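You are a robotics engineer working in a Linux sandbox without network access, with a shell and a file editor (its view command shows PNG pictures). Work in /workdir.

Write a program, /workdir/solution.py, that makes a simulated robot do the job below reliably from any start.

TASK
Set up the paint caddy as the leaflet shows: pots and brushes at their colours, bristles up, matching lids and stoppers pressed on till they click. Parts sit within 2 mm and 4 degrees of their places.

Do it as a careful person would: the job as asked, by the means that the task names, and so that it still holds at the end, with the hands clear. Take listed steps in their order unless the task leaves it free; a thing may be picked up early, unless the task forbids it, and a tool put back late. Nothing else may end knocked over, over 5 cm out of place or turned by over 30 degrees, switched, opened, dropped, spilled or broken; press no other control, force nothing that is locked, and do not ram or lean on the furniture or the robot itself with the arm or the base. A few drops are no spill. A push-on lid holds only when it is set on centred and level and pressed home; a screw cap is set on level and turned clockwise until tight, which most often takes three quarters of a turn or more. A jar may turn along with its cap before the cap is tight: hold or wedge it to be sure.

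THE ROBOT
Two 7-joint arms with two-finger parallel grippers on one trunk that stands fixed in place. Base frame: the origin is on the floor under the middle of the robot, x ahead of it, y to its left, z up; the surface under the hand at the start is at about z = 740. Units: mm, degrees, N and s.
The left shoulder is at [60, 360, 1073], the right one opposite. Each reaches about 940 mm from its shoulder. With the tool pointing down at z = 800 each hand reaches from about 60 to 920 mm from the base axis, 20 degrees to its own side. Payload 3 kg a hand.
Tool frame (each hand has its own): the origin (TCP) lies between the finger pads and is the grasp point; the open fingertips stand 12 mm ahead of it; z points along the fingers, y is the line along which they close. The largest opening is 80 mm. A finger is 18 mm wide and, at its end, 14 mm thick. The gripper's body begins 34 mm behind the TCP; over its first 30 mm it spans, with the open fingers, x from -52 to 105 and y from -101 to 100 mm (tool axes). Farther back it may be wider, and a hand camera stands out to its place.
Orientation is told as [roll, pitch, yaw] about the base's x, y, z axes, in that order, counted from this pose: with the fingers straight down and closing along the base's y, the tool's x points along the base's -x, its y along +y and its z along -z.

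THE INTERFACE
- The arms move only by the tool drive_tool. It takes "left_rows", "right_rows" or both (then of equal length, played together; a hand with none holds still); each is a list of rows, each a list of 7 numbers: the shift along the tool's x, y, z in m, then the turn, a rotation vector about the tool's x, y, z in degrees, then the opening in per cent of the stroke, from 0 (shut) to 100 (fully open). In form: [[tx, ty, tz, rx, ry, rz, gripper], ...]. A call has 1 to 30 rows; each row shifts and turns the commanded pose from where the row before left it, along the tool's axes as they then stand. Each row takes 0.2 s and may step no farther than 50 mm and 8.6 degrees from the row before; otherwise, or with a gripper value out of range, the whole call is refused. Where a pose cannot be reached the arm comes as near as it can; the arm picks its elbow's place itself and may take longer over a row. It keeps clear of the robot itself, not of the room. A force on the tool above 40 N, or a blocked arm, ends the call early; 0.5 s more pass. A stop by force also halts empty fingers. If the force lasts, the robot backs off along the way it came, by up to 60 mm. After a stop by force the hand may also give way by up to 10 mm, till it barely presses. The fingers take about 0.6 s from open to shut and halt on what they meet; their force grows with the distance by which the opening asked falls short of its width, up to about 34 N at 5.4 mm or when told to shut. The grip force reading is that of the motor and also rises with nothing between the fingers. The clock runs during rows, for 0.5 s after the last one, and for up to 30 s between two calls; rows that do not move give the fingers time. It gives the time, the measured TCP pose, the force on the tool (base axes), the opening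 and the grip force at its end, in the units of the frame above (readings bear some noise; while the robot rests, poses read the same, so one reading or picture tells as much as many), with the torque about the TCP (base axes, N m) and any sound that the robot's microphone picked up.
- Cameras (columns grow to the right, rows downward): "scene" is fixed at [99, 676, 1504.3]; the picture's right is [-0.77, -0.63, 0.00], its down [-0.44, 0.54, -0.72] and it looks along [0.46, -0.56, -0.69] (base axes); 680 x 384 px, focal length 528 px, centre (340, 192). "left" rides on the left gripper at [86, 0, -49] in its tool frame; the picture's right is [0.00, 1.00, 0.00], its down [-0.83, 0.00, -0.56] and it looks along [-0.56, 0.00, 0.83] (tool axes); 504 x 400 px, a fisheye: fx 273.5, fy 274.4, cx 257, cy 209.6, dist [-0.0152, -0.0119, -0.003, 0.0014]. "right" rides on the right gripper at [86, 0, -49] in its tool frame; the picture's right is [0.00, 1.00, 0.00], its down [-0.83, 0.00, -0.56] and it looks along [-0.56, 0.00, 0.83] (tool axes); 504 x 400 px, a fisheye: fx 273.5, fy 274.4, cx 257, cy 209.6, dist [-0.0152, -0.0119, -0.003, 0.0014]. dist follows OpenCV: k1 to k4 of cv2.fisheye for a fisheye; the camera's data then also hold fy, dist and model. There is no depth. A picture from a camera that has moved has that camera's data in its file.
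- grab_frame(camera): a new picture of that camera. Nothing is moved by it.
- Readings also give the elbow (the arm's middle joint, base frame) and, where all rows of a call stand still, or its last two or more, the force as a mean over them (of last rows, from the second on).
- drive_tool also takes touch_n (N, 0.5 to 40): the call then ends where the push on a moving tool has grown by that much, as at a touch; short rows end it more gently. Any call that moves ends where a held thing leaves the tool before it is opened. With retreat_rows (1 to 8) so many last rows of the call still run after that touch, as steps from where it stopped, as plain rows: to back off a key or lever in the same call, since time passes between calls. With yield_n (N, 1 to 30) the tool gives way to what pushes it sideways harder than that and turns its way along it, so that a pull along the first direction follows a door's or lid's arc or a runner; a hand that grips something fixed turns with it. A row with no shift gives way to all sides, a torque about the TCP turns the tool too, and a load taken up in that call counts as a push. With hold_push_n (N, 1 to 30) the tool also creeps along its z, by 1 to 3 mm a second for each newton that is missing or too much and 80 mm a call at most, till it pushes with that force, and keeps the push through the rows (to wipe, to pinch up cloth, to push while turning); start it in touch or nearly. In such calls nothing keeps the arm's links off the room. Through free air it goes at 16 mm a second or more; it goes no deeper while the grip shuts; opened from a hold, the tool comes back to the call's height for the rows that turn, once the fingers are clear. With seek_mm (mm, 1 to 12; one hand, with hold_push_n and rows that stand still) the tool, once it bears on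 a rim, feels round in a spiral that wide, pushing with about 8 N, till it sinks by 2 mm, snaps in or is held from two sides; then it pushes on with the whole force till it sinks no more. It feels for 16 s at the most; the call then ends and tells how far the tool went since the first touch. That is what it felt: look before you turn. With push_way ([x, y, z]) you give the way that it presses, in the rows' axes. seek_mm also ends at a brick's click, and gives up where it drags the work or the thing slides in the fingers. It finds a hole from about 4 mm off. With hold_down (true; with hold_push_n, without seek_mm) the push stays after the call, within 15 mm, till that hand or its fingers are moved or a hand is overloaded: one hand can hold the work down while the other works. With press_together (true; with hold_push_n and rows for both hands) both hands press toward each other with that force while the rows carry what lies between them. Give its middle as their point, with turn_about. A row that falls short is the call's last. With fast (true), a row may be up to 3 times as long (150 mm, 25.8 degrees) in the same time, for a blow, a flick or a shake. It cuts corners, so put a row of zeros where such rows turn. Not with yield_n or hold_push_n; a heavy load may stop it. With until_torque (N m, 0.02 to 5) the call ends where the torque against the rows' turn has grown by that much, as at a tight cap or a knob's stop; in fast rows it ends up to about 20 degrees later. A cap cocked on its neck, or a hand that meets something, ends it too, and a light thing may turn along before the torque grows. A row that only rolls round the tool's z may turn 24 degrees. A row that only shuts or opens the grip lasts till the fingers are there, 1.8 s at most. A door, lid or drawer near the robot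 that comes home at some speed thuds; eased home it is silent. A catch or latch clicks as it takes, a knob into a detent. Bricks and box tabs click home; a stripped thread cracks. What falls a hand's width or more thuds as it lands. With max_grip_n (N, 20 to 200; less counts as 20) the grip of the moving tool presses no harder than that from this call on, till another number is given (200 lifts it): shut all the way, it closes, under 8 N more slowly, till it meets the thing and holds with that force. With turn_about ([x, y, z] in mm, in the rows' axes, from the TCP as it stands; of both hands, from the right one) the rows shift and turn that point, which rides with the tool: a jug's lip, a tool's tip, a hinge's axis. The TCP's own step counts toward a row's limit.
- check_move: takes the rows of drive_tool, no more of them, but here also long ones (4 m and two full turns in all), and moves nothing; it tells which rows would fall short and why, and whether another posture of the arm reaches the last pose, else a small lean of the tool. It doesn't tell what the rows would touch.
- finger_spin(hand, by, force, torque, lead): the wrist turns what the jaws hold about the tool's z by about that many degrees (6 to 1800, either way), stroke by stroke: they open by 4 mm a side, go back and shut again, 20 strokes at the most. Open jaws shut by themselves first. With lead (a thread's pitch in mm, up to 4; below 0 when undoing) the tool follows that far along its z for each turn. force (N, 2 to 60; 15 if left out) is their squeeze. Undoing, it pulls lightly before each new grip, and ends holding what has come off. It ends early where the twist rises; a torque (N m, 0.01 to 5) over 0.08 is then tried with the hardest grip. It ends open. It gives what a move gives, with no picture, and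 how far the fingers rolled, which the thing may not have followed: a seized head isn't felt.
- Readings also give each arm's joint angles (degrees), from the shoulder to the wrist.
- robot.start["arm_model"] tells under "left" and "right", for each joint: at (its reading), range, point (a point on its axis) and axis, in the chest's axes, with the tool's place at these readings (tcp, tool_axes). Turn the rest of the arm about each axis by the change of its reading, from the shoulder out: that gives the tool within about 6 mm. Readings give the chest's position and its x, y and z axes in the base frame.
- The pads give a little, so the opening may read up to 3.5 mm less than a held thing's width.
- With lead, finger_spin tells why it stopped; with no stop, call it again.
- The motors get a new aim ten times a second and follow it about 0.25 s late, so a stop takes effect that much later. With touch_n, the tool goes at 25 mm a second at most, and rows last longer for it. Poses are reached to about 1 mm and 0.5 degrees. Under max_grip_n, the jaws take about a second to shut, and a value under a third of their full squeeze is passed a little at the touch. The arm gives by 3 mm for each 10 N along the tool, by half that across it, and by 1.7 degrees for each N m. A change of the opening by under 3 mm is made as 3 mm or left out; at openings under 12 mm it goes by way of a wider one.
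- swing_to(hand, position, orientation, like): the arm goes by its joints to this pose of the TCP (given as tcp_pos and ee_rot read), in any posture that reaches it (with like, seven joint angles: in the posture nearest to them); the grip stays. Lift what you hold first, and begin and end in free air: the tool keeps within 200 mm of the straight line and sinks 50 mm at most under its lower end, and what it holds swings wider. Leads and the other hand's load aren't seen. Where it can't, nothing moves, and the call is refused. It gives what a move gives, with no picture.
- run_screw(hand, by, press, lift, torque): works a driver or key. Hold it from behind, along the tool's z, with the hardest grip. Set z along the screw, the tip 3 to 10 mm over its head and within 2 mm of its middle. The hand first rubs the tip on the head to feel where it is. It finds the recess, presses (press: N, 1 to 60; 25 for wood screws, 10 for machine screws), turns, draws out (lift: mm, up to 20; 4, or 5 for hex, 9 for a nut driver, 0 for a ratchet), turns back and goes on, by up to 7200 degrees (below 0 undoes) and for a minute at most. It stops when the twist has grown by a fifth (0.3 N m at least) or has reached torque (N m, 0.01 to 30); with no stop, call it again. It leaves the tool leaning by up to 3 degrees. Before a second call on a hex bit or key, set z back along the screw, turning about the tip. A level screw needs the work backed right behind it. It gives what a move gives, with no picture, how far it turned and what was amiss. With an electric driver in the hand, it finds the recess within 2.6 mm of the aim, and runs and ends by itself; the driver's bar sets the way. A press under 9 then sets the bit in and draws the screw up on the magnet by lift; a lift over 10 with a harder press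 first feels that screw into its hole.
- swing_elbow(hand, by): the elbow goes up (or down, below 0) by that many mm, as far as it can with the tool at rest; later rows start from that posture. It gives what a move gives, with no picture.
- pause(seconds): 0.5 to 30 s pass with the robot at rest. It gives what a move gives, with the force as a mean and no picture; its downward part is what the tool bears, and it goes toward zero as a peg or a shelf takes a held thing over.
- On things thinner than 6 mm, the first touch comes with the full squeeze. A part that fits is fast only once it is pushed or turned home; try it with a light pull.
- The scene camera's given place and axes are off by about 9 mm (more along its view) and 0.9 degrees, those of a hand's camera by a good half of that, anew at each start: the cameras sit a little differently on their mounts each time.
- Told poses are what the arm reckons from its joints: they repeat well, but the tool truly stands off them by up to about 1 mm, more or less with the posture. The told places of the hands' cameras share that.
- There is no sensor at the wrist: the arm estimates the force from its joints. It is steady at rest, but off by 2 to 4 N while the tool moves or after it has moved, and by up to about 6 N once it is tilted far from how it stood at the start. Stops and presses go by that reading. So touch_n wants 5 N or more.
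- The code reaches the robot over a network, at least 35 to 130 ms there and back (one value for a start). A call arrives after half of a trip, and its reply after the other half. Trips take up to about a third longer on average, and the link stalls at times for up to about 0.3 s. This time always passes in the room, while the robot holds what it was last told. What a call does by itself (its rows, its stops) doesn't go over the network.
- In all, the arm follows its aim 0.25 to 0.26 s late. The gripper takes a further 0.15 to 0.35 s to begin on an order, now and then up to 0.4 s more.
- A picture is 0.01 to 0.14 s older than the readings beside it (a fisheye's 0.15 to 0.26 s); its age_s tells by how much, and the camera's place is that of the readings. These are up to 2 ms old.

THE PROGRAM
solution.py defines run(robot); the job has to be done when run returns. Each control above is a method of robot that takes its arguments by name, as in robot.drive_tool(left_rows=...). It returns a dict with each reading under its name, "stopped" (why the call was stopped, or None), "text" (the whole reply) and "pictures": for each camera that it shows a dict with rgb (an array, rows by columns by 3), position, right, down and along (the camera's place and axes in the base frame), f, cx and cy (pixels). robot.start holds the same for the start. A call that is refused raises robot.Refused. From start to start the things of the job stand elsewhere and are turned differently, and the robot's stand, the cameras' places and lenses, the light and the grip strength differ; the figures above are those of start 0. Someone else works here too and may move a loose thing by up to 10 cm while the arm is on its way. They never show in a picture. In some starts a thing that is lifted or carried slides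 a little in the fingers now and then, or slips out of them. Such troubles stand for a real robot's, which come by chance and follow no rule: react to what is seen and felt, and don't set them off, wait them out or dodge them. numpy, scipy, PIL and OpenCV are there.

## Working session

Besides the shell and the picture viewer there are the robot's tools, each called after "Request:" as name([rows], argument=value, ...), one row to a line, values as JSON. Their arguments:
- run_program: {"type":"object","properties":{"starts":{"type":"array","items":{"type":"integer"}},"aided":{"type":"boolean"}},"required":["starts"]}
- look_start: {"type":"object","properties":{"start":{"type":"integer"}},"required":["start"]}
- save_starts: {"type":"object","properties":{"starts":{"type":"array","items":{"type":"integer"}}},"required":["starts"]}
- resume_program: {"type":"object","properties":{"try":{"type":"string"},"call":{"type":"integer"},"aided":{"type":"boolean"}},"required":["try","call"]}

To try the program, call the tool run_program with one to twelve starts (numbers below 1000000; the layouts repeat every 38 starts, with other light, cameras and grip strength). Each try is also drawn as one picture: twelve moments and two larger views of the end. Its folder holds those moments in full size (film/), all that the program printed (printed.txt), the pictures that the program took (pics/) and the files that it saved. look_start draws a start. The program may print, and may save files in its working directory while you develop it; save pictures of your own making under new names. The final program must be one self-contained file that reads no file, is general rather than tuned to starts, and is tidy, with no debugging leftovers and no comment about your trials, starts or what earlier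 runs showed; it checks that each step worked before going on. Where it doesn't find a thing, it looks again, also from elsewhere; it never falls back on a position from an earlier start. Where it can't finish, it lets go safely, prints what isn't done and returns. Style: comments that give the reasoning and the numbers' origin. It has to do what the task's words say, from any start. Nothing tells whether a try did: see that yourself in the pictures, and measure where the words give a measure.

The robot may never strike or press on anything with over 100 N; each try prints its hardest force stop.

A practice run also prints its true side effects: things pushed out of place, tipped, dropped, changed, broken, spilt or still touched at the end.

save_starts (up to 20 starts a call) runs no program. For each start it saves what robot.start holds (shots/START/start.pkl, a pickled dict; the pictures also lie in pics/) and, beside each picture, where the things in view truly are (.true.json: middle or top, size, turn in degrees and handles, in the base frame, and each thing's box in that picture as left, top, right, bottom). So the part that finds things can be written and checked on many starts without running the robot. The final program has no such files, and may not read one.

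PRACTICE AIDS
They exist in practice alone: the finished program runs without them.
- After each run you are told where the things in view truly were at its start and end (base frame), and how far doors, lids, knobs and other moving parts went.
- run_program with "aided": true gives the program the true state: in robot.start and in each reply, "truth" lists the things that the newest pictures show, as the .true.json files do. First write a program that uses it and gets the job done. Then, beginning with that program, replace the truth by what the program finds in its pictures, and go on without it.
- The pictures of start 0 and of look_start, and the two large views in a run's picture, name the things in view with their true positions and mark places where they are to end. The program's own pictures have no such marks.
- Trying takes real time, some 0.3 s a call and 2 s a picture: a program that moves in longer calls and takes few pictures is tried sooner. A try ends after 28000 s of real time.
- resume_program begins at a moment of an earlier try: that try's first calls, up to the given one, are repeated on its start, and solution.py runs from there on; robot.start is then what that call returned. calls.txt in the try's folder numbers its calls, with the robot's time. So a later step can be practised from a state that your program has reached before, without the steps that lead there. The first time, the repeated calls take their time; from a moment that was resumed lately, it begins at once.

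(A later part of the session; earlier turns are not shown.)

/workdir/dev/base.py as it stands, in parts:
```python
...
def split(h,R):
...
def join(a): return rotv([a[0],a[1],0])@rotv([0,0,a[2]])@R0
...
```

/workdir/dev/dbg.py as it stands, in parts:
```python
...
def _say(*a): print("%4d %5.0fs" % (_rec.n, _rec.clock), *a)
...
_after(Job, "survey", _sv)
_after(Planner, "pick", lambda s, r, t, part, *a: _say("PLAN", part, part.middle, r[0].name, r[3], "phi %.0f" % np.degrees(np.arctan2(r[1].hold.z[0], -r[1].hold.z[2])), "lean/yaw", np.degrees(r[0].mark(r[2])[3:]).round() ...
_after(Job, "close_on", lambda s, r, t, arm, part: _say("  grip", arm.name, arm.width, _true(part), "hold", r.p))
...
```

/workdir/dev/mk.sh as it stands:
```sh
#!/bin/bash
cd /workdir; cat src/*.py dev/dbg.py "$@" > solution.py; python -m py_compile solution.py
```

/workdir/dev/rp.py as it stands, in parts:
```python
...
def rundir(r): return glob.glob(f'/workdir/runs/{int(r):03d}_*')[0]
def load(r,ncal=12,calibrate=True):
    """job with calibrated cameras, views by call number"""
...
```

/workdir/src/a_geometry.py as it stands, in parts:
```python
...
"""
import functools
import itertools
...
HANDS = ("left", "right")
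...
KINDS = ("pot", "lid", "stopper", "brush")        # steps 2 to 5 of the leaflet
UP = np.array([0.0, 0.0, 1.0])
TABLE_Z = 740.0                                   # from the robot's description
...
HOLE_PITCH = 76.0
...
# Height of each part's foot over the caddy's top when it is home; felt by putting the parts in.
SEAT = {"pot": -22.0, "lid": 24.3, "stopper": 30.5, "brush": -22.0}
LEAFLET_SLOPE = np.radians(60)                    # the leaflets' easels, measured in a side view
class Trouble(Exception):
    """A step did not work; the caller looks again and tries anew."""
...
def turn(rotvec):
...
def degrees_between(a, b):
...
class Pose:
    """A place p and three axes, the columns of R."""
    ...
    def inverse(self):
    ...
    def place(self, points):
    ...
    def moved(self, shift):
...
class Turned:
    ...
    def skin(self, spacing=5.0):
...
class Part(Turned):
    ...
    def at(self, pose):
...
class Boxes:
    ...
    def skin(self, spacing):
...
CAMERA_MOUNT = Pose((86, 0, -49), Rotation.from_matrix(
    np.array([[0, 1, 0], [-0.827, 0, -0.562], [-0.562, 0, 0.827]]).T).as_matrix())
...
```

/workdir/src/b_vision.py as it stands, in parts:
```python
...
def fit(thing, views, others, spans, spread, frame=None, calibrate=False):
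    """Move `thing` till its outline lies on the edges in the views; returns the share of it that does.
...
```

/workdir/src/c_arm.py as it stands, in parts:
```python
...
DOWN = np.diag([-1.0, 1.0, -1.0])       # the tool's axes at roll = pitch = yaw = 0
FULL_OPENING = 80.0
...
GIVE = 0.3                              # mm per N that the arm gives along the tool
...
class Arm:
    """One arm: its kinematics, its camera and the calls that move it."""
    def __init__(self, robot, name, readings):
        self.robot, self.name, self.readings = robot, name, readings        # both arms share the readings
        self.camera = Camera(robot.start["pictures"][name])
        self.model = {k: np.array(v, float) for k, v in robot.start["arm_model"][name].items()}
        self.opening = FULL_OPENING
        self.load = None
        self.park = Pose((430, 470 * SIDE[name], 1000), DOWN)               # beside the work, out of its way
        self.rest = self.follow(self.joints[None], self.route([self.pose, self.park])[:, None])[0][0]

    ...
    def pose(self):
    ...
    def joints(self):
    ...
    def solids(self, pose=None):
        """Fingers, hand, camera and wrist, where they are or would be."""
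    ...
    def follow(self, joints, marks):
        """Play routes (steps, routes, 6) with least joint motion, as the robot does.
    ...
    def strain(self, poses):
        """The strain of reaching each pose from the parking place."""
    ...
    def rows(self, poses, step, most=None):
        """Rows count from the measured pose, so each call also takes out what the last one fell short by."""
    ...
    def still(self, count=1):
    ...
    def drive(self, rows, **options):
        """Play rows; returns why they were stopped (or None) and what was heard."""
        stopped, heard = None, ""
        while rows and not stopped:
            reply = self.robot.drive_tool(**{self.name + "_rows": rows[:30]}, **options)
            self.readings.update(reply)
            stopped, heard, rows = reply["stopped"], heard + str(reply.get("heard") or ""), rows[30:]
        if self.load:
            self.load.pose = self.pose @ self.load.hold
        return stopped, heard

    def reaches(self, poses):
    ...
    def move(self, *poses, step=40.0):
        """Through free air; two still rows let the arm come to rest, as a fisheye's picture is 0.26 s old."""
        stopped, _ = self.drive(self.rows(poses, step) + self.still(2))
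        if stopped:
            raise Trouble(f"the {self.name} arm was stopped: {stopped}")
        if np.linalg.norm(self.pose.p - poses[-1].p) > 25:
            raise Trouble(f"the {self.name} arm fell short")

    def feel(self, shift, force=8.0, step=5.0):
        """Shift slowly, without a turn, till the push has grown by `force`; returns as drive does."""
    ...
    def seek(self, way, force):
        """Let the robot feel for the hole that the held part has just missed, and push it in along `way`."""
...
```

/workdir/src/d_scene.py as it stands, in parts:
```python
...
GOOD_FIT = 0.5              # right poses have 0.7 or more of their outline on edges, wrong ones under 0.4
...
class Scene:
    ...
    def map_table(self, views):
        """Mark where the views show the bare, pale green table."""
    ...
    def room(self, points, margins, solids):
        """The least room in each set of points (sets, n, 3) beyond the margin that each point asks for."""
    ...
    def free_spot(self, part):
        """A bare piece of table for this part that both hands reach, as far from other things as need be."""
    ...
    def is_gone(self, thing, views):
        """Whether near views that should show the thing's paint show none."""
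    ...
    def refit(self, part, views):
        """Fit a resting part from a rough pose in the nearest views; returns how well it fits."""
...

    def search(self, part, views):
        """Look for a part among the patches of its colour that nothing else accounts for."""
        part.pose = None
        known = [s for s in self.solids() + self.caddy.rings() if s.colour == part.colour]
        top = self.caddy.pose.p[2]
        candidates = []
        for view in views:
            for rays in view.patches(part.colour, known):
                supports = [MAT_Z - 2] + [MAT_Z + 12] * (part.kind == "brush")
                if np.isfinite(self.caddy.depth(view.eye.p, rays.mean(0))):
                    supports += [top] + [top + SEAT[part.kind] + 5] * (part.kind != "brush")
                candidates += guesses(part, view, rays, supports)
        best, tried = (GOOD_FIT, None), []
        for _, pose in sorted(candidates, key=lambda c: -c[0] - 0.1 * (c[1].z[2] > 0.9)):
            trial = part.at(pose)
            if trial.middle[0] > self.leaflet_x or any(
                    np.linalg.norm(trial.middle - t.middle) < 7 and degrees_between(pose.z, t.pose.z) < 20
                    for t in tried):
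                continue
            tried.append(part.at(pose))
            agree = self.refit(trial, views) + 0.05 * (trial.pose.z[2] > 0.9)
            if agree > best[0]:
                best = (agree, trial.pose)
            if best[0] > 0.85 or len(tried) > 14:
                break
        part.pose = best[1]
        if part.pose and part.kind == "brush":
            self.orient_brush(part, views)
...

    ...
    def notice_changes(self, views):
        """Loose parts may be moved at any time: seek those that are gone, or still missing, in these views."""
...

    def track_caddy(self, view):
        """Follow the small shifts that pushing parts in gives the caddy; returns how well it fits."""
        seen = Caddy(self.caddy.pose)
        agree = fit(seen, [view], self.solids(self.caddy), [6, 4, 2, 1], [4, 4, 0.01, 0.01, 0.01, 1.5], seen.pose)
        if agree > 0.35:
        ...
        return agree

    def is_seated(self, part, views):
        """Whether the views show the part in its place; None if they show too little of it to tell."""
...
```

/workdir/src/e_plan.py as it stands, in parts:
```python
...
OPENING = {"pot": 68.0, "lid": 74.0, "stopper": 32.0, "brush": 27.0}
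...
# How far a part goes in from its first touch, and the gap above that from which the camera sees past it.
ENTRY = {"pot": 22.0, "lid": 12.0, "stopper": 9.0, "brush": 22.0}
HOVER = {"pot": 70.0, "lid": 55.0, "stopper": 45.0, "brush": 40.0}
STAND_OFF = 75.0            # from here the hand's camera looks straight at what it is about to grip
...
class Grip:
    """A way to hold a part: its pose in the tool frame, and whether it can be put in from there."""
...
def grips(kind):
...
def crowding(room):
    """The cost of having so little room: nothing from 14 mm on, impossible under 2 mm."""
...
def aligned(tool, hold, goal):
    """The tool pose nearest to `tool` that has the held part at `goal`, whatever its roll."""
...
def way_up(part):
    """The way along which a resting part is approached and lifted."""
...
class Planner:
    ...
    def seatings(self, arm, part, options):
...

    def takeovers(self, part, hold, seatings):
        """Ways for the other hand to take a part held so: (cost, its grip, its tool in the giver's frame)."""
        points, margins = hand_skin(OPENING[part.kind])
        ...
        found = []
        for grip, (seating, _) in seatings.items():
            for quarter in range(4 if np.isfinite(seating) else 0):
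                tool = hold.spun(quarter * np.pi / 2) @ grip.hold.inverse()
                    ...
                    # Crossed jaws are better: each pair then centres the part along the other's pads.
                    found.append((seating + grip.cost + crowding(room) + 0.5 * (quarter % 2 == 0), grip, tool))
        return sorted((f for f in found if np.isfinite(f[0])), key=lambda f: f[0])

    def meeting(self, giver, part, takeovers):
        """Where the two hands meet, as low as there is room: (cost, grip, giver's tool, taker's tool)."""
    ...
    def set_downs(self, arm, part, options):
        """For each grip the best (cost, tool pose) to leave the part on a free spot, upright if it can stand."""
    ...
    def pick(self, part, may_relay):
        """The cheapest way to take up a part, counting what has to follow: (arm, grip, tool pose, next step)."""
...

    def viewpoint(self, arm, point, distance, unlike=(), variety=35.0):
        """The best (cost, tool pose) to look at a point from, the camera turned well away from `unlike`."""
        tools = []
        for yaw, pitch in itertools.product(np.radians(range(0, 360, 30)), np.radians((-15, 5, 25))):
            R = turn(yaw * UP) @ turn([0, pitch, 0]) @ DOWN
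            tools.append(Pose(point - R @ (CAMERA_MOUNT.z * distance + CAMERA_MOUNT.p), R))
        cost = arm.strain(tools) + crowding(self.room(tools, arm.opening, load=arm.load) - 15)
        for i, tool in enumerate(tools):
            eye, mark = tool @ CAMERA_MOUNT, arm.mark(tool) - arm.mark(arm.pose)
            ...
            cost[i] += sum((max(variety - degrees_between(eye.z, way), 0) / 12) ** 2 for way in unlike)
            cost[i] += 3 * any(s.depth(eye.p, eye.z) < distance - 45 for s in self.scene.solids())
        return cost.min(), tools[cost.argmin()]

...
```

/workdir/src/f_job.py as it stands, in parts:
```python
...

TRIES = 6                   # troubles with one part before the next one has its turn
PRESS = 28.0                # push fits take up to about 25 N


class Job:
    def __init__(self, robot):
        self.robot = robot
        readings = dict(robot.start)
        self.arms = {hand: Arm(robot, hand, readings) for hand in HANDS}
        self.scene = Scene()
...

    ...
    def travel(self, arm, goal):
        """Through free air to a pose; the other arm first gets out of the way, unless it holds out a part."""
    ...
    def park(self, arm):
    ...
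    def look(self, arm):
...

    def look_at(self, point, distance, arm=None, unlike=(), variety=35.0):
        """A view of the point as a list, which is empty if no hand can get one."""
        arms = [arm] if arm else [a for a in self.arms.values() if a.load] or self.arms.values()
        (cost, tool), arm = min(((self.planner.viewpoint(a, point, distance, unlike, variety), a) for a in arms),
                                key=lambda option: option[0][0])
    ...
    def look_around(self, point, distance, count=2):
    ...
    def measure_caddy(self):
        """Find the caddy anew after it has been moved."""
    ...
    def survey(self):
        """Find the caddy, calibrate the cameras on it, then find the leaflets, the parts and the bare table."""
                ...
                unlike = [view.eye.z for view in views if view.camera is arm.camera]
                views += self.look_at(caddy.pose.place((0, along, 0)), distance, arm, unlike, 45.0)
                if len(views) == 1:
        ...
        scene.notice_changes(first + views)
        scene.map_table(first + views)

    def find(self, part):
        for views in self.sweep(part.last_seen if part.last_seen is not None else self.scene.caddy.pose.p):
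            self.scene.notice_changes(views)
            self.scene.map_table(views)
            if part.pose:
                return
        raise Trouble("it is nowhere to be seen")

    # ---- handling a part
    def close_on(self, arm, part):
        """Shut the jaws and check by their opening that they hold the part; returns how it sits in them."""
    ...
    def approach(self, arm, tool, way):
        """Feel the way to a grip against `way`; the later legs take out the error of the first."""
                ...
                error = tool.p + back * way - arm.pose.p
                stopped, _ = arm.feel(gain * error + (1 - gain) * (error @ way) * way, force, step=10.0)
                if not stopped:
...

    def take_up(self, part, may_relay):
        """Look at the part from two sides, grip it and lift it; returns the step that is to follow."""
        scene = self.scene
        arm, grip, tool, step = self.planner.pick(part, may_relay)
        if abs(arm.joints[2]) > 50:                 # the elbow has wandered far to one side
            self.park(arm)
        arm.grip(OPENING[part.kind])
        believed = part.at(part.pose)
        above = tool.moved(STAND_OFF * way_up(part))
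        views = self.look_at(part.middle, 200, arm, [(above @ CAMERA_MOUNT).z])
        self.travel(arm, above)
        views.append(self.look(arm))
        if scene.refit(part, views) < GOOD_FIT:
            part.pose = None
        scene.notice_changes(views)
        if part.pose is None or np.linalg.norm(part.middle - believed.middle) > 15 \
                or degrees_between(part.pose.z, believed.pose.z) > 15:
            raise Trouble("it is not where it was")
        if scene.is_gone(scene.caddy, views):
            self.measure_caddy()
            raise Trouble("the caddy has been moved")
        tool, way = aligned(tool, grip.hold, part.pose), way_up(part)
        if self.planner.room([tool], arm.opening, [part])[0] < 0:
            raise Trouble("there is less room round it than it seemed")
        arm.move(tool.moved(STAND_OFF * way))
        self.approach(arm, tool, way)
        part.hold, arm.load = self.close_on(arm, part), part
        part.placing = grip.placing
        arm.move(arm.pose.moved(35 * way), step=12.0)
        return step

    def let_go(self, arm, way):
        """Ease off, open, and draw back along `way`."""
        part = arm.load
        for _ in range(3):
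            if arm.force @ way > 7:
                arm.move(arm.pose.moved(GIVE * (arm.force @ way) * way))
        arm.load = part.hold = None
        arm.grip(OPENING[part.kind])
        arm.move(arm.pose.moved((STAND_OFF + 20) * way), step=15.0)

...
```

View /workdir/start0/pics/000_scene.png

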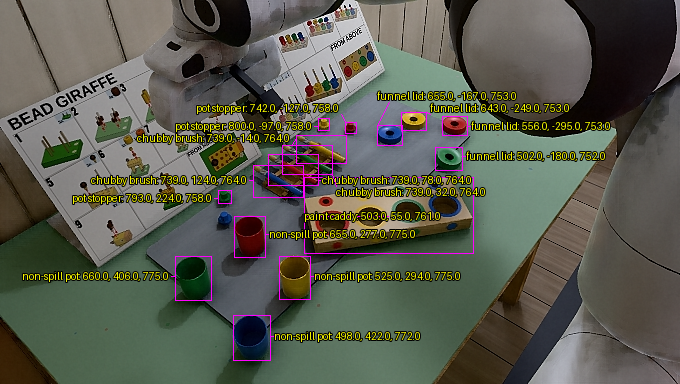

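```bash
cd /workdir; df -h . | tail -1; du -sh runs; ls runs/013_start1 runs/013_start1/pics | head -24; cd dev; cat > t11.py <<'E'
exec(open('rp.py').read())
log=pickle.load(open(rundir(13)+'/log.pk','rb'))
prev=None
for n,(name,k,r) in enumerate(log[:200]):
    T=r.get('truth')
    if not T: continue
    P=sorted(tuple(t['centre']) for t in T if t['name']=='non-spill pot')
    if name!='check_move' and 95<n<160: print(n,name,r.get('clock'),r.get('left_tcp_pos'),r.get('stopped'),[p for p in P if p[2]<777 and p[1]>200] )
for n,(name,k,r) in enumerate(log):
    if r.get('heard'): print(n,r['heard'])
print(log[100][2].keys())
E
python t11.py
```

```text
/dev/vda        252G  1.9G   80G   3% /
350M	runs
runs/013_start1:
bare.png
calls.txt
film
film.png
log.pk
pics
printed.txt
solution.py

runs/013_start1/pics:
000_left.json
000_left.png
000_right.json
000_right.png
000_scene.json
000_scene.png
006_left.json
006_left.png
009_left.json
009_left.png
013_left.json
013_left.png
016_left.json
96 grab_frame None None None [(525.0, 342.0, 775.0), (655.0, 327.0, 775.0)]
97 drive_tool 141.6 [565.9, 67.6, 847.4] None [(525.0, 342.0, 775.0), (655.0, 327.0, 775.0)]
98 drive_tool 142.8 [565.2, 68.2, 837.3] None [(525.0, 342.0, 775.0), (655.0, 327.0, 775.0)]
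99 drive_tool 143.7 [564.6, 67.5, 831.7] None [(525.0, 342.0, 775.0), (655.0, 327.0, 775.0)]
100 drive_tool 144.7 [564.4, 67.5, 825.2] None [(525.0, 342.0, 775.0), (655.0, 327.0, 775.0)]
101 drive_tool 147.3 [564.9, 67.5, 801.6] stopped in row 10 (left hand): the force on the tool changed by as much as was asked; the commanded pose now lies on the row's line, as far along as the tool got [(525.0, 342.0, 775.0), (655.0, 327.0, 775.0)]
102 drive_tool 148.5 [564.9, 67.5, 801.5] None [(525.0, 342.0, 775.0), (655.0, 327.0, 775.0)]
103 drive_tool 150.9 [564.0, 68.6, 896.8] None [(525.0, 342.0, 775.0), (655.0, 327.0, 775.0)]
104 grab_frame None None None [(525.0, 342.0, 775.0), (655.0, 327.0, 775.0)]
105 drive_tool 152.1 [564.0, 68.6, 896.6] None [(525.0, 342.0, 775.0), (655.0, 327.0, 775.0)]
107 drive_tool 155.0 [511.9, 333.5, 893.7] None [(525.0, 342.0, 775.0), (655.0, 327.0, 775.0)]
108 grab_frame None None None [(525.0, 342.0, 775.0), (655.0, 327.0, 775.0)]
110 drive_tool 161.7 [524.4, 342.1, 870.6] None [(525.0, 342.0, 775.0), (655.0, 327.0, 775.0)]
111 drive_tool 162.7 [524.4, 342.1, 870.6] None [(525.0, 342.0, 775.0), (655.0, 327.0, 775.0)]
112 grab_frame None None None [(525.0, 342.0, 775.0), (655.0, 327.0, 775.0)]
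113 drive_tool 164.1 [525.3, 342.5, 870.7] None [(525.0, 342.0, 775.0), (655.0, 327.0, 775.0)]
114 drive_tool 167.1 [525.2, 341.6, 810.0] None [(525.0, 342.0, 775.0), (655.0, 327.0, 775.0)]
115 drive_tool 168.0 [524.5, 342.7, 800.9] None [(525.0, 342.0, 775.0), (655.0, 327.0, 775.0)]
116 drive_tool 168.8 [524.8, 342.3, 796.1] None [(525.0, 342.0, 775.0), (655.0, 327.0, 775.0)]
117 drive_tool 170.5 [524.9, 342.2, 796.3] None [(525.0, 342.0, 775.0), (655.0, 327.0, 775.0)]
118 drive_tool 172.0 [524.7, 342.0, 831.4] None [(655.0, 327.0, 775.0)]
120 drive_tool 178.7 [561.4, 157.0, 894.3] None [(655.0, 327.0, 775.0)]
121 drive_tool 180.3 [564.2, 143.2, 895.6] None [(655.0, 327.0, 775.0)]
122 grab_frame None None None [(655.0, 327.0, 775.0)]
123 drive_tool 182.0 [564.4, 144.1, 849.5] None [(655.0, 327.0, 775.0)]
124 drive_tool 183.2 [564.8, 143.3, 839.0] None [(655.0, 327.0, 775.0)]
125 drive_tool 184.2 [563.8, 143.3, 833.4] None [(655.0, 327.0, 775.0)]
126 drive_tool 185.1 [564.0, 143.4, 828.0] None [(655.0, 327.0, 775.0)]
127 drive_tool 187.9 [564.4, 143.4, 804.7] stopped in row 11 (left hand): the force on the tool changed by as much as was asked; the commanded pose now lies on the row's line, as far along as the tool got [(655.0, 327.0, 775.0)]
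128 drive_tool 189.1 [564.4, 143.4, 804.7] None [(655.0, 327.0, 775.0)]
129 drive_tool 191.4 [564.3, 143.0, 899.4] None [(655.0, 327.0, 775.0)]
130 grab_frame None None None [(655.0, 327.0, 775.0)]
131 drive_tool 192.6 [564.3, 143.0, 899.4] None [(655.0, 327.0, 775.0)]
133 drive_tool 196.3 [640.8, 335.2, 892.8] None [(655.0, 327.0, 775.0)]
134 grab_frame None None None [(655.0, 327.0, 775.0)]
136 drive_tool 199.8 [654.6, 327.7, 869.7] None [(680.0, 282.0, 775.0)]
137 grab_frame None None None [(680.0, 282.0, 775.0)]
138 drive_tool 201.4 [656.1, 327.6, 869.3] None [(680.0, 282.0, 775.0)]
139 drive_tool 204.7 [656.3, 326.5, 816.4] stopped in row 7 (left hand): the force on the tool changed by as much as was asked; the commanded pose now lies on the row's line, as far along as the tool got [(680.0, 282.0, 775.0)]
140 drive_tool 205.8 [656.2, 327.0, 816.1] stopped in row 1 (left hand): the force on the tool changed by as much as was asked; the commanded pose now lies on the row's line, as far along as the tool got [(680.0, 281.0, 775.0)]
141 drive_tool 208.0 [655.5, 326.4, 890.1] None [(680.0, 281.0, 775.0)]
142 drive_tool 209.0 [655.5, 326.4, 890.0] None [(680.0, 281.0, 775.0)]
144 drive_tool 211.7 [640.1, 326.9, 893.5] None [(680.0, 281.0, 775.0)]
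145 grab_frame None None None [(680.0, 281.0, 775.0)]
147 drive_tool 215.1 [655.2, 327.2, 869.4] None [(680.0, 281.0, 775.0)]
148 grab_frame None None None [(680.0, 281.0, 775.0)]
149 drive_tool 216.3 [655.3, 327.3, 869.5] None [(680.0, 281.0, 775.0)]
151 drive_tool 219.6 [624.0, 281.6, 880.5] None [(680.0, 281.0, 775.0)]
152 grab_frame None None None [(680.0, 281.0, 775.0)]
154 drive_tool 222.8 [679.7, 281.3, 870.1] None [(680.0, 281.0, 775.0)]
155 grab_frame None None None [(680.0, 281.0, 775.0)]
156 drive_tool 224.1 [680.4, 282.0, 871.0] None [(680.0, 281.0, 775.0)]
157 drive_tool 227.1 [679.1, 281.2, 809.1] None [(680.0, 281.0, 775.0)]
158 drive_tool 228.0 [679.4, 281.3, 802.1] None [(680.0, 281.0, 775.0)]
159 drive_tool 228.8 [679.2, 281.0, 796.2] None [(680.0, 281.0, 775.0)]
dict_keys(['stopped', 'text', 'clock', 'left_tcp_pos', 'left_ee_rot', 'left_force', 'left_wrist_torque', 'left_width', 'left_gripper_force', 'left_joint angles', 'left_elbow', 'right_tcp_pos', 'right_ee_rot', 'right_force', 'right_wrist_torque', 'right_width', 'right_gripper_force', 'right_joint angles', 'right_elbow', "left joints allow a turn about the tool's z of", 'chest position', 'chest axes', 'truth', 'pictures'])
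```

```bash
cd /workdir; grep -n -A14 "PLAN blue brush" runs/013_start1/printed.txt | cut -c1-200 | head -30; grep -h -o "\[[0-9]* drive_tool\].*snap.*" runs/009_start1/printed.txt | head -3; cd dev; python - <<'E'
import pickle
log=pickle.load(open('../runs/009_start1/log.pk','rb'))
for n,(name,k,r) in enumerate(log):
    if 'snap' in r['text']: print(n,[ (a,b) for a,b in r.items() if 'snap' in str(b) and a not in('text','pictures')], [l for l in r['text'].split('\n') if 'snap' in l]); 
log=pickle.load(open('../runs/013_start1/log.pk','rb'))
for n,(name,k,r) in enumerate(log):
    if 'snap' in r['text']: print(n,[ (a,b) for a,b in r.items() if 'snap' in str(b) and a not in('text','pictures')], [l[:200] for l in r['text'].split('\n') if 'snap' in l]); 
E
```

```text
111: 396   696s PLAN blue brush [739.7 173.7 764.7] left pass phi -90 lean/yaw [-0. -0. -0.] cpu 0.8
112- 411   719s   grip left 11.5 err [0.8 0.6 1.4] tilt 90/90 hold [58.1  0.   7.6]
113- 419   730s   hold [58.4  0.3  8.4] axis [-57.3  -0.2] agree 0.73 err [0.1 0.4 0. ] tilt 46/46
114- 424   737s   grip right 10.8 err [0.1 0.4 0. ] tilt 46/45 hold [  0.1   0.  114.9]
115- 432   751s   hold [  1.8   0.5 112.2] axis [-0.7 -0.3] agree 0.84 err [ 0.5 -0.2  2.8] tilt 1/0
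116- 432   751s   caddy [580.8 107.1 776. ] agree 0.89
117-   touch [ 0.6 -0.2  0. ] -1.6283035177145835 
118-   end [-0.   0.3 -1.6]  [ 0.9 -0.9 -0.5]
119- 440   762s   caddy [580.5 106.9 776. ] agree 0.88
120-   seated True
121- 440   762s PLAN green brush [739.5  81.9 764.2] left pass phi -90 lean/yaw [ 0.  0. -0.] cpu 1.0
122- 454   783s   grip left 11.5 err [0.9 0.4 1. ] tilt 90/90 hold [58.   0.   7.2]
123- 462   794s   hold [58.3  0.3  6.8] axis [-57.3  -0.1] agree 0.92 err [ 0.3 -0.5  0.1] tilt 47/46
124- 467   800s   grip right 11.0 err [ 0.3 -0.5  0.1] tilt 47/46 hold [ -0.   -0.  115.6]
125- 474   811s   hold [ -6.1   0.3 114.1] axis [ 3.  -0.2] agree 0.26 err [ 2.3 -1.4  1.7] tilt 3/0
[159 drive_tool] heard: snap
[183 drive_tool] heard: snap
[204 drive_tool] heard: snap
159 [('heard', 'snap')] ['heard: snap']
183 [('heard', 'snap')] ['heard: snap']
204 [('heard', 'snap')] ['heard: snap']
230 [('heard', 'snap')] ['heard: snap']
```

```bash
cd /workdir; python - <<'E'
import re
def sub(path, old, new, count=1):
    s=open(path).read()
    assert s.count(old)>=1, (path, old)
    open(path,'w').write(s.replace(old,new,count))
sub('src/a_geometry.py','"stopper": 30.5, "brush": -22.0}','"stopper": 30.5, "brush": -26.5}')
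sub('src/e_plan.py','"stopper": 9.0, "brush": 22.0}','"stopper": 9.0, "brush": 26.5}')
sub('src/e_plan.py','"stopper": 45.0, "brush": 40.0}','"stopper": 45.0, "brush": 45.0}')
sub('src/e_plan.py','''    def viewpoint(self, arm, point, distance, unlike=(), variety=35.0):
        """The best (cost, tool pose) to look at a point from, the camera turned well away from `unlike`."""
        tools = []
        for yaw, pitch in itertools.product(np.radians(range(0, 360, 30)), np.radians((-15, 5, 25))):
            R = turn(yaw * UP) @ turn([0, pitch, 0]) @ DOWN
            tools.append(Pose(point - R @ (CAMERA_MOUNT.z * distance + CAMERA_MOUNT.p), R))
        cost = arm.strain(tools) + crowding(self.room(tools, arm.opening, load=arm.load) - 15)
''','''    def viewpoint(self, arm, point, distance, unlike=(), variety=35.0, pitches=(-15, 5, 25)):
        """The best (cost, tool pose) to look at a point from, the camera turned well away from `unlike`."""
        tools = []
        for yaw, pitch in itertools.product(np.radians(range(0, 360, 30)), np.radians(pitches)):
            R = turn(yaw * UP) @ turn([0, pitch, 0]) @ DOWN
            tools.append(Pose(point - R @ (CAMERA_MOUNT.z * distance + CAMERA_MOUNT.p), R))
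        other = self.other(arm)
        staying = other.solids() + [other.load] if other.load else []
        cost = arm.strain(tools) + crowding(self.room(tools, arm.opening, load=arm.load, more=staying) - 15)
''')
sub('src/e_plan.py','''for s in self.scene.solids())
        return cost.min()''','''for s in self.scene.solids() + staying)
        return cost.min()''')
sub('src/e_plan.py','''    def takeovers(self, part, hold, seatings):
        """Ways for the other hand to take a part held so: (cost, its grip, its tool in the giver's frame)."""''','''    def takeovers(self, part, hold, onward):
        """Ways for the other hand to take a part held so: (cost, its grip, its tool in the giver's frame).

        onward: for each grip, the (cost, tool pose) of what that hand is then to do with the part.
        """''')
sub('src/e_plan.py','''        for grip, (seating, _) in seatings.items():
            for quarter in range(4 if np.isfinite(seating) else 0):''','''        for grip, (cost, _) in onward.items():
            for quarter in range(4 if np.isfinite(cost) else 0):''')
sub('src/e_plan.py','found.append((seating + grip.cost','found.append((cost + grip.cost')
sub('src/d_scene.py','''    def track_caddy(self, view):''','''    def track_caddy(self, views):''')
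sub('src/d_scene.py','''agree = fit(seen, [view], self.solids(self.caddy)''','''agree = fit(seen, views, self.solids(self.caddy)''')
sub('src/d_scene.py','''    def search(self, part, views):''','''    def confirms(self, part, view):
        """Whether this view by itself shows the part where it is believed to be."""
        return fit(part.at(part.pose), [view], self.solids(part), [1.5], [0.5] * 6) > 0.35

    def search(self, part, views):''')
sub('src/c_arm.py','''            stopped, heard, rows = reply["stopped"], heard + str(reply.get("heard") or ""), rows[30:]
        if self.load:
            self.load.pose = self.pose @ self.load.hold
        return stopped, heard
''','''            stopped, rows = reply["stopped"], rows[30:]
            self.clicked |= "snap" in str(reply.get("heard"))
        if self.load:
            self.load.pose = self.pose @ self.load.hold
        return stopped
''')
sub('src/c_arm.py','''        """Play rows; returns why they were stopped (or None) and what was heard."""
        stopped, heard = None, ""
''','''        """Play rows; returns why they were stopped, or None."""
        stopped = None
''')
sub('src/c_arm.py','stopped, _ = self.drive(self.rows(poses, step) + self.still(2))','stopped = self.drive(self.rows(poses, step) + self.still(2))')
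sub('src/c_arm.py','''        self.load = None
''','''        self.load = None
        self.clicked = False                                                # a push fit was heard to snap home
''')
s=open('src/f_job.py').read()
head=s[:s.index('    def take_up(')]
head=head.replace('stopped, _ = arm.feel(gain','stopped = arm.feel(gain')
head=head.replace('''TRIES = 6                   # troubles with one part before the next one has its turn
PRESS = 28.0                # push fits take up to about 25 N
''','''TRIES = 4                   # troubles with one part before the next one has its turn
ROUNDS = 3                  # turns that each part gets within its step of the leaflet
PRESSES = (28.0, 36.0)      # push fits take up to about 25 N; the robot stops by itself at 40
''')
head=head.replace('''    def look_at(self, point, distance, arm=None, unlike=(), variety=35.0):''','''    def look_at(self, point, distance, arm=None, **wishes):''')
head=head.replace('''min(((self.planner.viewpoint(a, point, distance, unlike, variety), a) for a in arms),''','''min(((self.planner.viewpoint(a, point, distance, **wishes), a) for a in arms),''')
head=head.replace('distance, arm, unlike, 45.0)','distance, arm, unlike=unlike, variety=45.0)')
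head=head.replace('''        scene.map_table(first + views)
''','''        scene.map_table(first + views)
        for part in scene.parts:                    # a part that has not been seen could be run into
            if part.pose is None:
                self.find(part)
''')
head=head.replace('''            if part.pose:
                return
        raise Trouble("it is nowhere to be seen")
''','''            if part.pose:
                return
''')
tail='''    def take_up(self, part, may_relay):
        """Look at the part from two sides, grip it and lift it; returns the step that is to follow."""
        scene = self.scene
        arm, grip, tool, step = self.planner.pick(part, may_relay)
        if abs(arm.joints[2]) > 50:                 # the elbow has wandered far to one side
            self.park(arm)
        arm.grip(OPENING[part.kind])
        believed = part.at(part.pose)
        above = tool.moved(STAND_OFF * way_up(part))
        views = self.look_at(part.middle, 200, arm, unlike=[(above @ CAMERA_MOUNT).z])
        self.travel(arm, above)
        views.append(self.look(arm))
        if scene.refit(part, views) < GOOD_FIT:
            part.pose = None
        scene.notice_changes(views)
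        if part.pose and not scene.confirms(part, views[-1]):       # moved between the two views
            part.pose = None
        if part.pose is None or np.linalg.norm(part.middle - believed.middle) > 15 \\
                or degrees_between(part.pose.z, believed.pose.z) > 15:
            raise Trouble("it is not where it was")
        if scene.is_gone(scene.caddy, views[-1:]):
            self.measure_caddy()
            raise Trouble("the caddy has been moved")
        tool, way = aligned(tool, grip.hold, part.pose), way_up(part)
        if self.planner.room([tool], arm.opening, [part])[0] < 0:
            raise Trouble("there is less room round it than it seemed")
        arm.move(tool.moved(STAND_OFF * way))
        self.approach(arm, tool, way)
        part.hold, arm.load = self.close_on(arm, part), part
        part.placing = grip.placing
        arm.move(arm.pose.moved(35 * way), step=12.0)
        return step

    def let_go(self, arm, way):
        """Ease off, open, and draw back along `way`."""
        part = arm.load
        for _ in range(3):
            if arm.force @ way > 7:
                arm.move(arm.pose.moved(GIVE * (arm.force @ way) * way))
        arm.load = part.hold = None
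        arm.grip(OPENING[part.kind])
        arm.move(arm.pose.moved((STAND_OFF + 20) * way), step=15.0)

    def measure_hold(self, arm, views):
        """How the part really sits in the fingers: it may have slid along them or swung between them."""
        part = arm.load
        for view in views:
            view.carried = []
        best = (0.35, None)
        for slid in (0, 8, 16):
            trial = part.at(part.pose.moved(-slid * UP))
            agree = fit(trial, views, self.scene.solids(), [7, 4, 2, 1], [1.5, 0.5, 3, 0.7, 4, 0.7], arm.pose)
            best = max(best, (agree, trial.pose), key=lambda b: b[0])
            if agree > 0.6:
                break
        if best[1] is None:
            raise Trouble("it does not sit in the fingers as it should")
        part.pose, part.hold = best[1], arm.pose.inverse() @ best[1]
        for view in views:
            view.carried = [part.at(part.pose)]

    def hand_over(self, giver, onward):
        """Pass the part to the other hand, which takes it by a grip that suits what is to follow."""
        part, taker = giver.load, self.planner.other(giver)
        cost, grip, give, take = self.planner.meeting(giver, part, self.planner.takeovers(part, part.hold, onward))
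        if np.isinf(cost):
            raise Trouble("the hands find no way to pass it")
        self.travel(giver, give)
        taker.grip(OPENING[part.kind])
        self.travel(taker, take.moved(-STAND_OFF * take.z))
        self.measure_hold(giver, [self.look(giver), self.look(taker)])
        take = aligned(take, grip.hold, part.pose)
        taker.move(take.moved(-0.6 * STAND_OFF * take.z))
        self.approach(taker, take, -take.z)
        part.hold = self.close_on(taker, part)
        giver.load, taker.load, part.placing = None, part, grip.placing
        giver.grip(OPENING[part.kind])
        giver.move(giver.pose.moved(-STAND_OFF * giver.pose.z), step=20.0)
        self.park(giver)

    def set_down(self, arm):
        """Leave the part on a free spot of the table, where either hand can take it anew."""
        part, other = arm.load, self.planner.other(arm)
        grip = Grip(part.hold, part.placing)
        _, tool = self.planner.set_downs(arm, part, [grip])[grip]
        if tool is None:                            # as with a brush that is held upright
            self.hand_over(arm, self.planner.set_downs(other, part, grips(part.kind)))
            return
        self.travel(arm, tool.moved(35 * UP))
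        arm.feel(tool.p - 8 * UP - arm.pose.p, 6.0, step=3.0)
        self.let_go(arm, UP)

    def abandon(self, arm):
        """The last resort: lower the part as it is held, on a free spot if there is a way to one, and let go."""
        part, spot = arm.load, self.scene.free_spot(arm.load)
        with self.reported(part):
            if spot is not None:
                self.travel(arm, arm.pose.moved(spot + (part.extent + 60) * UP - part.middle))
        with self.reported(part):
            arm.feel((TABLE_Z - 5 - part.pose.place(part.skin())[:, 2].min()) * UP, 6.0)
            self.let_go(arm, UP)
        part.last_seen, part.pose, part.hold, arm.load = arm.pose.p, None, None, None
        arm.grip(FULL_OPENING)

    def hover(self, arm, with_care):
        """Bring the part over its place and measure it and the caddy there; returns the tool's pose at the seat."""
        part, scene = arm.load, self.scene
        grip = Grip(part.hold, True)
        for last_try in (False, True):
            _, tool = self.planner.seatings(arm, part, [grip])[grip]
            if tool is None:
                raise Trouble("the hand cannot bring it to its place")
            self.travel(arm, tool.moved((ENTRY[part.kind] + HOVER[part.kind]) * scene.caddy.pose.z))
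            views = [self.look(arm)]
            # The hand's own camera sees an upright brush end-on, and cannot tell its swing from its slide.
            if with_care or part.kind == "brush":
                x = arm.pose.R[:, 0]
                views += self.look_at(part.pose.place(part.painted[-1][3] / 2 * UP), 270, self.planner.other(arm),
                                      unlike=[x - UP, -x - UP], variety=60.0, pitches=(-35, -15))
            self.measure_hold(arm, views)
            if scene.track_caddy(views) > (0.35 if last_try else 0.6):
                return tool
            self.measure_caddy()
        raise Trouble("the caddy cannot be made out")

    def insert(self, arm, with_care):
        """Feel the part into its place; press a lid or a stopper till it clicks."""
        part, scene = arm.load, self.scene
        entry, push_fit = ENTRY[part.kind], part.kind in ("lid", "stopper")
        tool = self.hover(arm, with_care)
        seat = scene.caddy.seat(part)

        def short():
            return (part.pose.p - seat.p) @ seat.z

        arm.clicked = False
        arm.move(aligned(tool, part.hold, seat).moved((entry + 24) * seat.z), step=20.0)
        # The joints stick by up to a millimetre, so full corrections overshoot; shrinking ones settle to 0.5.
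        for gap, gain in ((14, 0.7), (8, 0.5), (3, 0.4)):
            aside = seat.p + short() * seat.z - part.pose.p
            if arm.feel(gain * aside - (short() - entry - gap) * seat.z):
                break
        arm.feel(-(short() + 6) * seat.z, 7.0, step=3.0)
        print("   touch", aside, short(), arm.clicked)
        if short() > entry / 2:                     # it stands on the rim
            arm.seek(-seat.z, 10.0)
            print("   seek", part.pose.p - seat.p, arm.clicked, arm.force)
        for force in PRESSES:
            if push_fit and short() < entry / 2 + 1 and not arm.clicked:
                arm.move(arm.pose.moved(GIVE * max(arm.force @ seat.z, 0) * seat.z))
                arm.feel(-(short() + 4 + GIVE * force) * seat.z, force, step=2.0)
                print("   press", part.pose.p - seat.p, arm.clicked, arm.force)
        if not (arm.clicked if push_fit else short() < 5):
            arm.move(arm.pose.moved((entry + 35) * seat.z), step=10.0)
            raise Trouble("it did not go home")
        self.let_go(arm, seat.z)
        part.home, part.pose = True, seat
        self.check([part], [self.look(arm)])

    def check(self, parts, views):
        """See that parts that were put in are still there; a doubt has to hold up in two more views."""
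        scene = self.scene
        if scene.track_caddy(views) < 0.35:
            self.measure_caddy()
        for part in parts:
            print("   seated", part, part.home and scene.is_seated(part, views))
            if part.home and scene.is_seated(part, views) is False:
                more = self.look_around(part.middle, 220)
                scene.track_caddy(more)
                if scene.is_seated(part, more) is False:
                    print(f"{part}: it is not in its place")
                    part.home, part.last_seen = False, part.middle
                    if scene.refit(part, more) < GOOD_FIT:
                        scene.search(part, more)

    # ---- the whole job

    @contextlib.contextmanager
    def reported(self, subject):
        """Tell of a trouble instead of ending on it."""
        try:
            yield
        except (Trouble, self.robot.Refused) as trouble:
            print(f"{subject}: {trouble}")

    def holder(self):
        """The arm that holds a part, if any; shut jaws show that it has slipped out."""
        for arm in self.arms.values():
            part = arm.load
            if part and arm.width < 2 * min(min(cone[:2]) for cone in part.cones) - 4:
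                print(f"{part}: it has slipped out of the fingers")
                part.last_seen = arm.pose.p
                arm.load = part.hold = part.pose = None
                arm.grip(OPENING[part.kind])
        return next((arm for arm in self.arms.values() if arm.load), None)

    def finish(self, part):
        """Bring one part home; after each trouble, go on from wherever that has left it."""
        troubles = relays = in_hand = 0
        step = None
        while not part.home:
            arm = self.holder()
            if arm is None and troubles >= TRIES:
                return
            if arm and in_hand >= 4:
                return self.abandon(arm)
            troubles, in_hand = troubles + 1, in_hand + 1
            with self.reported(part):
                if arm is None:
                    if part.pose is None:
                        self.find(part)
                    if part.pose is None:
                        troubles = TRIES
                        raise Trouble("it is nowhere to be seen")
                    part.last_seen, in_hand = part.middle, 1
                    step = self.take_up(part, relays < 2)
                elif step == "relay" or in_hand > 2:
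                    relays += 1
                    self.set_down(arm)
                elif step == "pass":
                    self.hand_over(arm, self.planner.seatings(self.planner.other(arm), part, grips(part.kind)))
                    step = "insert"
                else:
                    self.insert(arm, with_care=in_hand > 1)
                troubles, in_hand = troubles - 1, in_hand - 1
            if arm:
                arm.drive(arm.still(3))

    def due(self, kind):
        """The parts of this step that are not home and have what they sit on, in a good order."""
        scene = self.scene
        base = {"lid": "pot", "stopper": "lid", "brush": None, "pot": None}[kind]
        parts = [part for part in scene.parts
                 if part.kind == kind and not part.home and (not base or scene.part(base, part.colour).home)]
        if kind == "brush" and scene.rack:          # a standing brush would be in the way of a hand at the rack
            rack = np.mean([piece.middle for piece in scene.rack], 0)
            parts.sort(key=lambda part: -np.linalg.norm(scene.caddy.seat(part).p - rack))
        return parts

    def work(self):
        """The leaflet's steps in their order, then a last look; what that finds amiss is done once more."""
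        for _ in range(2):
            for kind, _ in itertools.product(KINDS, range(ROUNDS)):
                for part in self.due(kind):
                    self.finish(part)
            with self.reported("the last look"):
                ends = [self.scene.caddy.pose.place((0, along, 50)) for along in (-HOLE_PITCH, HOLE_PITCH)]
                self.check(self.scene.parts, [view for end in ends for view in self.look_around(end, 300)])
            if all(part.home for part in self.scene.parts):
                break


def run(robot):
    job = Job(robot)
    with job.reported("the job"):
        job.survey()
        job.work()
    for arm in job.arms.values():
        with job.reported(f"the {arm.name} arm"):
            job.park(arm)
    missing = [str(part) for part in job.scene.parts if not part.home]
    print("Not done: " + ", ".join(missing) if missing else "The caddy is set up.")
'''
open('src/f_job.py','w').write(head+tail)
sub('src/a_geometry.py','import functools','import contextlib\nimport functools')
E
sed -i 's/            if arm:\n                arm.drive(arm.still(3))//' src/f_job.py; dev/mk.sh; grep -n "arm.drive(arm.still(3))" src/f_job.py
```

```text
389:                arm.drive(arm.still(3))
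```

```bash
cd /workdir; python - <<'E'
def sub(path, old, new, count=1):
    s=open(path).read()
    assert s.count(old)>=1, (path, old)
    open(path,'w').write(s.replace(old,new,count))
s=open('src/f_job.py').read()
a=s.index('    def finish(self, part):'); b=s.index('    def due(')
s=s[:a]+'''    def finish(self, part):
        """Bring one part home, step by step; after a trouble, go on from wherever that has left it."""
        troubles = relays = in_hand = 0
        step = None
        for _ in range(STEPS):
            arm = self.holder()
            if part.home or (in_hand >= TRIES if arm else troubles >= TRIES):
                break
            try:
                if arm is None:
                    if part.pose is None and not self.find(part):
                        return print(f"{part}: it is nowhere to be seen")
                    part.last_seen, in_hand = part.middle, 0
                    step = self.take_up(part, may_relay=relays < 2)
                elif step == "relay" or in_hand >= 2:
                    relays += 1
                    self.set_down(arm)
                elif part.placing:
                    self.insert(arm, with_care=in_hand > 0)
                else:
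                    self.hand_over(arm, self.planner.seatings(self.planner.other(arm), part, grips(part.kind)))
            except (Trouble, self.robot.Refused) as trouble:
                print(f"{part}: {trouble}")
                troubles, in_hand = troubles + 1, in_hand + 1
                self.robot.pause(seconds=1.0)       # lets emptied jaws shut, and a fallen part come to rest
        if self.holder():
            self.abandon(self.holder())

'''+s[b:]
s=s.replace('''                self.robot.pause(seconds=1.0)       # lets emptied jaws shut, and a fallen part come to rest
''','''                self.readings.update(self.robot.pause(seconds=1.0))     # emptied jaws shut, a fallen part rests
''')
s=s.replace('''        readings = dict(robot.start)
        self.arms = {hand: Arm(robot, hand, readings) for hand in HANDS}''','''        self.readings = dict(robot.start)
        self.arms = {hand: Arm(robot, hand, self.readings) for hand in HANDS}''')
s=s.replace('''            if part.pose:
                return
''','''            if part.pose:
                return True
        return False
''')
s=s.replace('''ROUNDS = 3 ''','''STEPS = 16                  # steps in one such turn; a part takes two to five when all goes well
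ROUNDS = 3 ''')
open('src/f_job.py','w').write(s)
sub('dev/dbg.py','lambda s, r, t, part, *a: _say("PLAN"','lambda s, r, t, part, *a, **k: _say("PLAN"')
E
cat > dev/sum.sh <<'E'
#!/bin/bash
# condensed view of runs: dev/sum.sh 14 15 ...
for r in "$@"; do d=$(ls -d /workdir/runs/$(printf %03d $r)_*); echo "== $(basename $d)"; grep -E "^(blue|green|yellow|red|the |Not done|The caddy|Traceback)|Error|NOT FOUND|survey|END|seek|\[[0-9]+ " $d/printed.txt | grep -v "heard: snap$" | cut -c1-${W:-190} | head -${N:-30}; done
E
chmod +x dev/sum.sh; dev/mk.sh
```

```text
(no output)
```

Request:
run_program(starts=[1,2], aided=true)

```text
start 1: the program ran to its end; ended at 924 s after 612 calls; force stops 0; side effects: none; picture: runs/014_start1/film.png
truly, at the start (base frame, mm): paint caddy middle [580.0, 105.0, 761.0], turned -90.0 degrees; non-spill pot middle [655.0, 327.0, 775.0], turned -90.0 degrees; chubby brush middle [739.0, 128.0, 764.0], turned -90.0 degrees; non-spill pot middle [525.0, 342.0, 775.0], turned -123.0 degrees; chubby brush middle [739.0, 36.0, 764.0], turned -90.0 degrees; non-spill pot middle [720.0, 408.0, 775.0], turned -48.0 degrees; chubby brush middle [739.0, 82.0, 764.0], turned -90.0 degrees; non-spill pot middle [616.0, 429.0, 775.0], turned 115.0 degrees; chubby brush middle [739.0, 174.0, 764.0], turned -90.0 degrees; funnel lid middle [545.0, -223.0, 753.0], turned -115.0 degrees; pot stopper middle [741.0, -85.0, 758.0], turned 85.0 degrees; funnel lid middle [708.0, -257.0, 753.0], turned -88.0 degrees; pot stopper middle [806.0, -19.0, 758.0], turned -29.0 degrees; funnel lid middle [539.0, -105.0, 753.0], turned 117.0 degrees; pot stopper middle [798.0, 266.0, 758.0], turned 53.0 degrees; funnel lid middle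 [655.0, -117.0, 753.0], turned 0.0 degrees
truly, at the end (base frame, mm): paint caddy middle [580.0, 106.0, 761.0], turned -90.0 degrees; non-spill pot middle [564.0, 221.0, 783.0], turned 128.0 degrees; chubby brush middle [622.0, 220.0, 821.0], turned 37.0 degrees; non-spill pot middle [564.0, 144.0, 783.0], turned 104.0 degrees; chubby brush middle [622.0, 144.0, 821.0], turned -84.0 degrees; non-spill pot middle [564.0, 69.0, 783.0], turned 163.0 degrees; chubby brush middle [622.0, 68.0, 821.0], turned -148.0 degrees; non-spill pot middle [564.0, -8.0, 783.0], turned -14.0 degrees; chubby brush middle [622.0, -8.0, 821.0], turned 142.0 degrees; funnel lid middle [564.0, 221.0, 808.0], turned -87.0 degrees; pot stopper middle [564.0, 221.0, 817.0], turned -10.0 degrees; funnel lid middle [564.0, 144.0, 808.0], turned 144.0 degrees; pot stopper middle [564.0, 144.0, 817.0], turned 53.0 degrees; funnel lid middle [564.0, 69.0, 808.0], turned 97.0 degrees; pot stopper middle [564.0, 69.0, 817.0], turned -42.0 degrees; funnel lid middle [564.0, -8.0, 808.0], turned -74.0 degrees
  -0. ] agree 0.83 err [-0.1  0.2  0.1] tilt 46/45
 482   710s   grip right 11.0 err [-0.1  0.2  0.1] tilt 46/46 hold [ -0.1   0.  115.6]
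 492   726s   hold [ -0.4   0.1 115. ] axis [ 0.3 -0.1] agree 0.78 err [0.2 0.1 0.2] tilt 0/0
 492   726s   caddy [580.6 106.1 776.2] agree 0.86
   touch [-0.3 -0.1  0. ] 0.49628578978651416 False
 500   737s   caddy [581.  106.  776.2] agree 0.95
   seated blue brush True
 500   737s PLAN yellow brush [739.5  35.8 764.5] left pass phi -90 lean/yaw [ 0. -0.  0.] cpu 1.0
 515   759s   grip left 11.5 err [0.4 0.3 1.6] tilt 90/90 hold [58.3 -0.   8. ]
 523   771s   hold [59.1  0.2  8.5] axis [-57.3  -0. ] agree 0.76 err [-0.   0.1  0.2] tilt 46/45
 528   777s   grip right 10.8 err [-0.   0.1  0.2] tilt 46/46 hold [  0.4   0.  115. ]
 538   792s   hold [  0.4   0.1 114.1] axis [-0.1 -0.1] agree 0.93 err [0.8 0.4 0.2] tilt 0/0
 538   792s   caddy [580.7 106.5 776.2] agree 0.94
   touch [-0.  -0.2  0. ] 3.166231079109817 False
 546   806s   caddy [580.4 106.3 776.2] agree 0.95
   seated yellow brush True
 546   806s PLAN green brush [736.6  80.7 763.9] left pass phi -75 lean/yaw [-1. 10.  7.] cpu 1.1
 563   837s   grip left 11.5 err [0.2 0.3 1.8] tilt 89/90 hold [55.8 -0.  22.8]
 571   849s   hold [56.3  0.3 23. ] axis [-55.9  -0.2] agree 0.57 err [ 0.5 -0.8 -1. ] tilt 40/38
 576   855s   grip right 11.0 err [ 0.5 -0.8 -1. ] tilt 40/38 hold [ -0.3   0.  115.4]
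 587   870s   hold [  0.4   0.1 115.5] axis [-1.2 -0.1] agree 0.88 err [ 0.2 -0.5  0.5] tilt 1/1
 587   870s   caddy [580.4 106.3 776.2] agree 0.95
   touch [ 0.3  0.3 -0. ] 29.227759218460562 False
   [593 drive_tool] right hand out of reach, approached as far as the arm can: row 10 (row 10: the arm would meet the robot's body; short by 0.0 mm and 0.0 degrees) | the right tool went since the first touch: [0.5, -0.3, -1.8] | the right forearm le
   seek [-0.9  1.2 -1.5] False [-0.7 -0.2  6.5]
 596   902s   caddy [579.8 106.4 776.2] agree 0.98
   seated green brush True
 610   919s   caddy [579.9 106.4 776.2] agree 0.82
   seated blue pot None
   seated green pot None
   seated yellow pot None
   seated red pot None
   seated blue lid True
   seated green lid True
   seated yellow lid True
   seated red lid True
   seated blue stopper None
   seated green stopper None
   seated yellow stopper None
   seated red stopper None
   seated blue brush True
   seated green brush True
   seated yellow brush True
   seated red brush True
The caddy is set up.
 612   924s END cpu 37

start 2: the program ran to its end; ended at 60 s after 42 calls; force stops 0; side effects: none; picture: runs/014_start2/film.png
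truly, at the start (base frame, mm): paint caddy middle [518.0, 195.0, 761.0], turned -124.0 degrees; non-spill pot middle [647.0, 410.0, 775.0], turned -157.0 degrees; chubby brush middle [739.0, 228.0, 764.0], turned -90.0 degrees; non-spill pot middle [531.0, 407.0, 775.0], turned -76.0 degrees; chubby brush middle [739.0, 136.0, 764.0], turned -90.0 degrees; non-spill pot middle [712.0, 496.0, 775.0], turned -174.0 degrees; chubby brush middle [739.0, 182.0, 764.0], turned -90.0 degrees; non-spill pot middle [552.0, 578.0, 773.0], turned 124.0 degrees; chubby brush middle [739.0, 274.0, 764.0], turned -90.0 degrees; funnel lid middle [559.0, -122.0, 753.0], turned -87.0 degrees; pot stopper middle [805.0, 5.0, 758.0], turned 25.0 degrees; funnel lid middle [683.0, -115.0, 753.0], turned 113.0 degrees; pot stopper middle [745.0, 60.0, 758.0], turned 0.0 degrees; funnel lid middle [565.0, -17.0, 753.0], turned 0.0 degrees; pot stopper middle [803.0, 360.0, 758.0], turned 15.0 degrees; funnel lid middle [655.0, -17.0, 753.0], turned 0.0 degrees
truly, at the end (base frame, mm): paint caddy middle [518.0, 195.0, 761.0], turned -124.0 degrees; non-spill pot middle [647.0, 410.0, 775.0], turned -157.0 degrees; chubby brush middle [739.0, 228.0, 764.0], turned -90.0 degrees; non-spill pot middle [531.0, 407.0, 775.0], turned -76.0 degrees; chubby brush middle [739.0, 136.0, 764.0], turned -90.0 degrees; non-spill pot middle [712.0, 496.0, 775.0], turned -174.0 degrees; chubby brush middle [739.0, 182.0, 764.0], turned -90.0 degrees; non-spill pot middle [552.0, 578.0, 773.0], turned 124.0 degrees; chubby brush middle [739.0, 274.0, 764.0], turned -90.0 degrees; funnel lid middle [559.0, -122.0, 753.0], turned -87.0 degrees; pot stopper middle [805.0, 5.0, 758.0], turned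 25.0 degrees; funnel lid middle [683.0, -115.0, 753.0], turned 113.0 degrees; pot stopper middle [745.0, 60.0, 758.0], turned 0.0 degrees; funnel lid middle [565.0, -17.0, 753.0], turned 0.0 degrees; pot stopper middle [803.0, 360.0, 758.0], turned 15.0 degrees; funnel lid middle [655.0, -17.0, 753.0], turned 0.0 degrees
the job: the right arm finds no way
Not done: blue pot, green pot, yellow pot, red pot, blue lid, green lid, yellow lid, red lid, blue stopper, green stopper, yellow stopper, red stopper, blue brush, green brush, yellow brush, red brush
  42    60s END cpu 2
```

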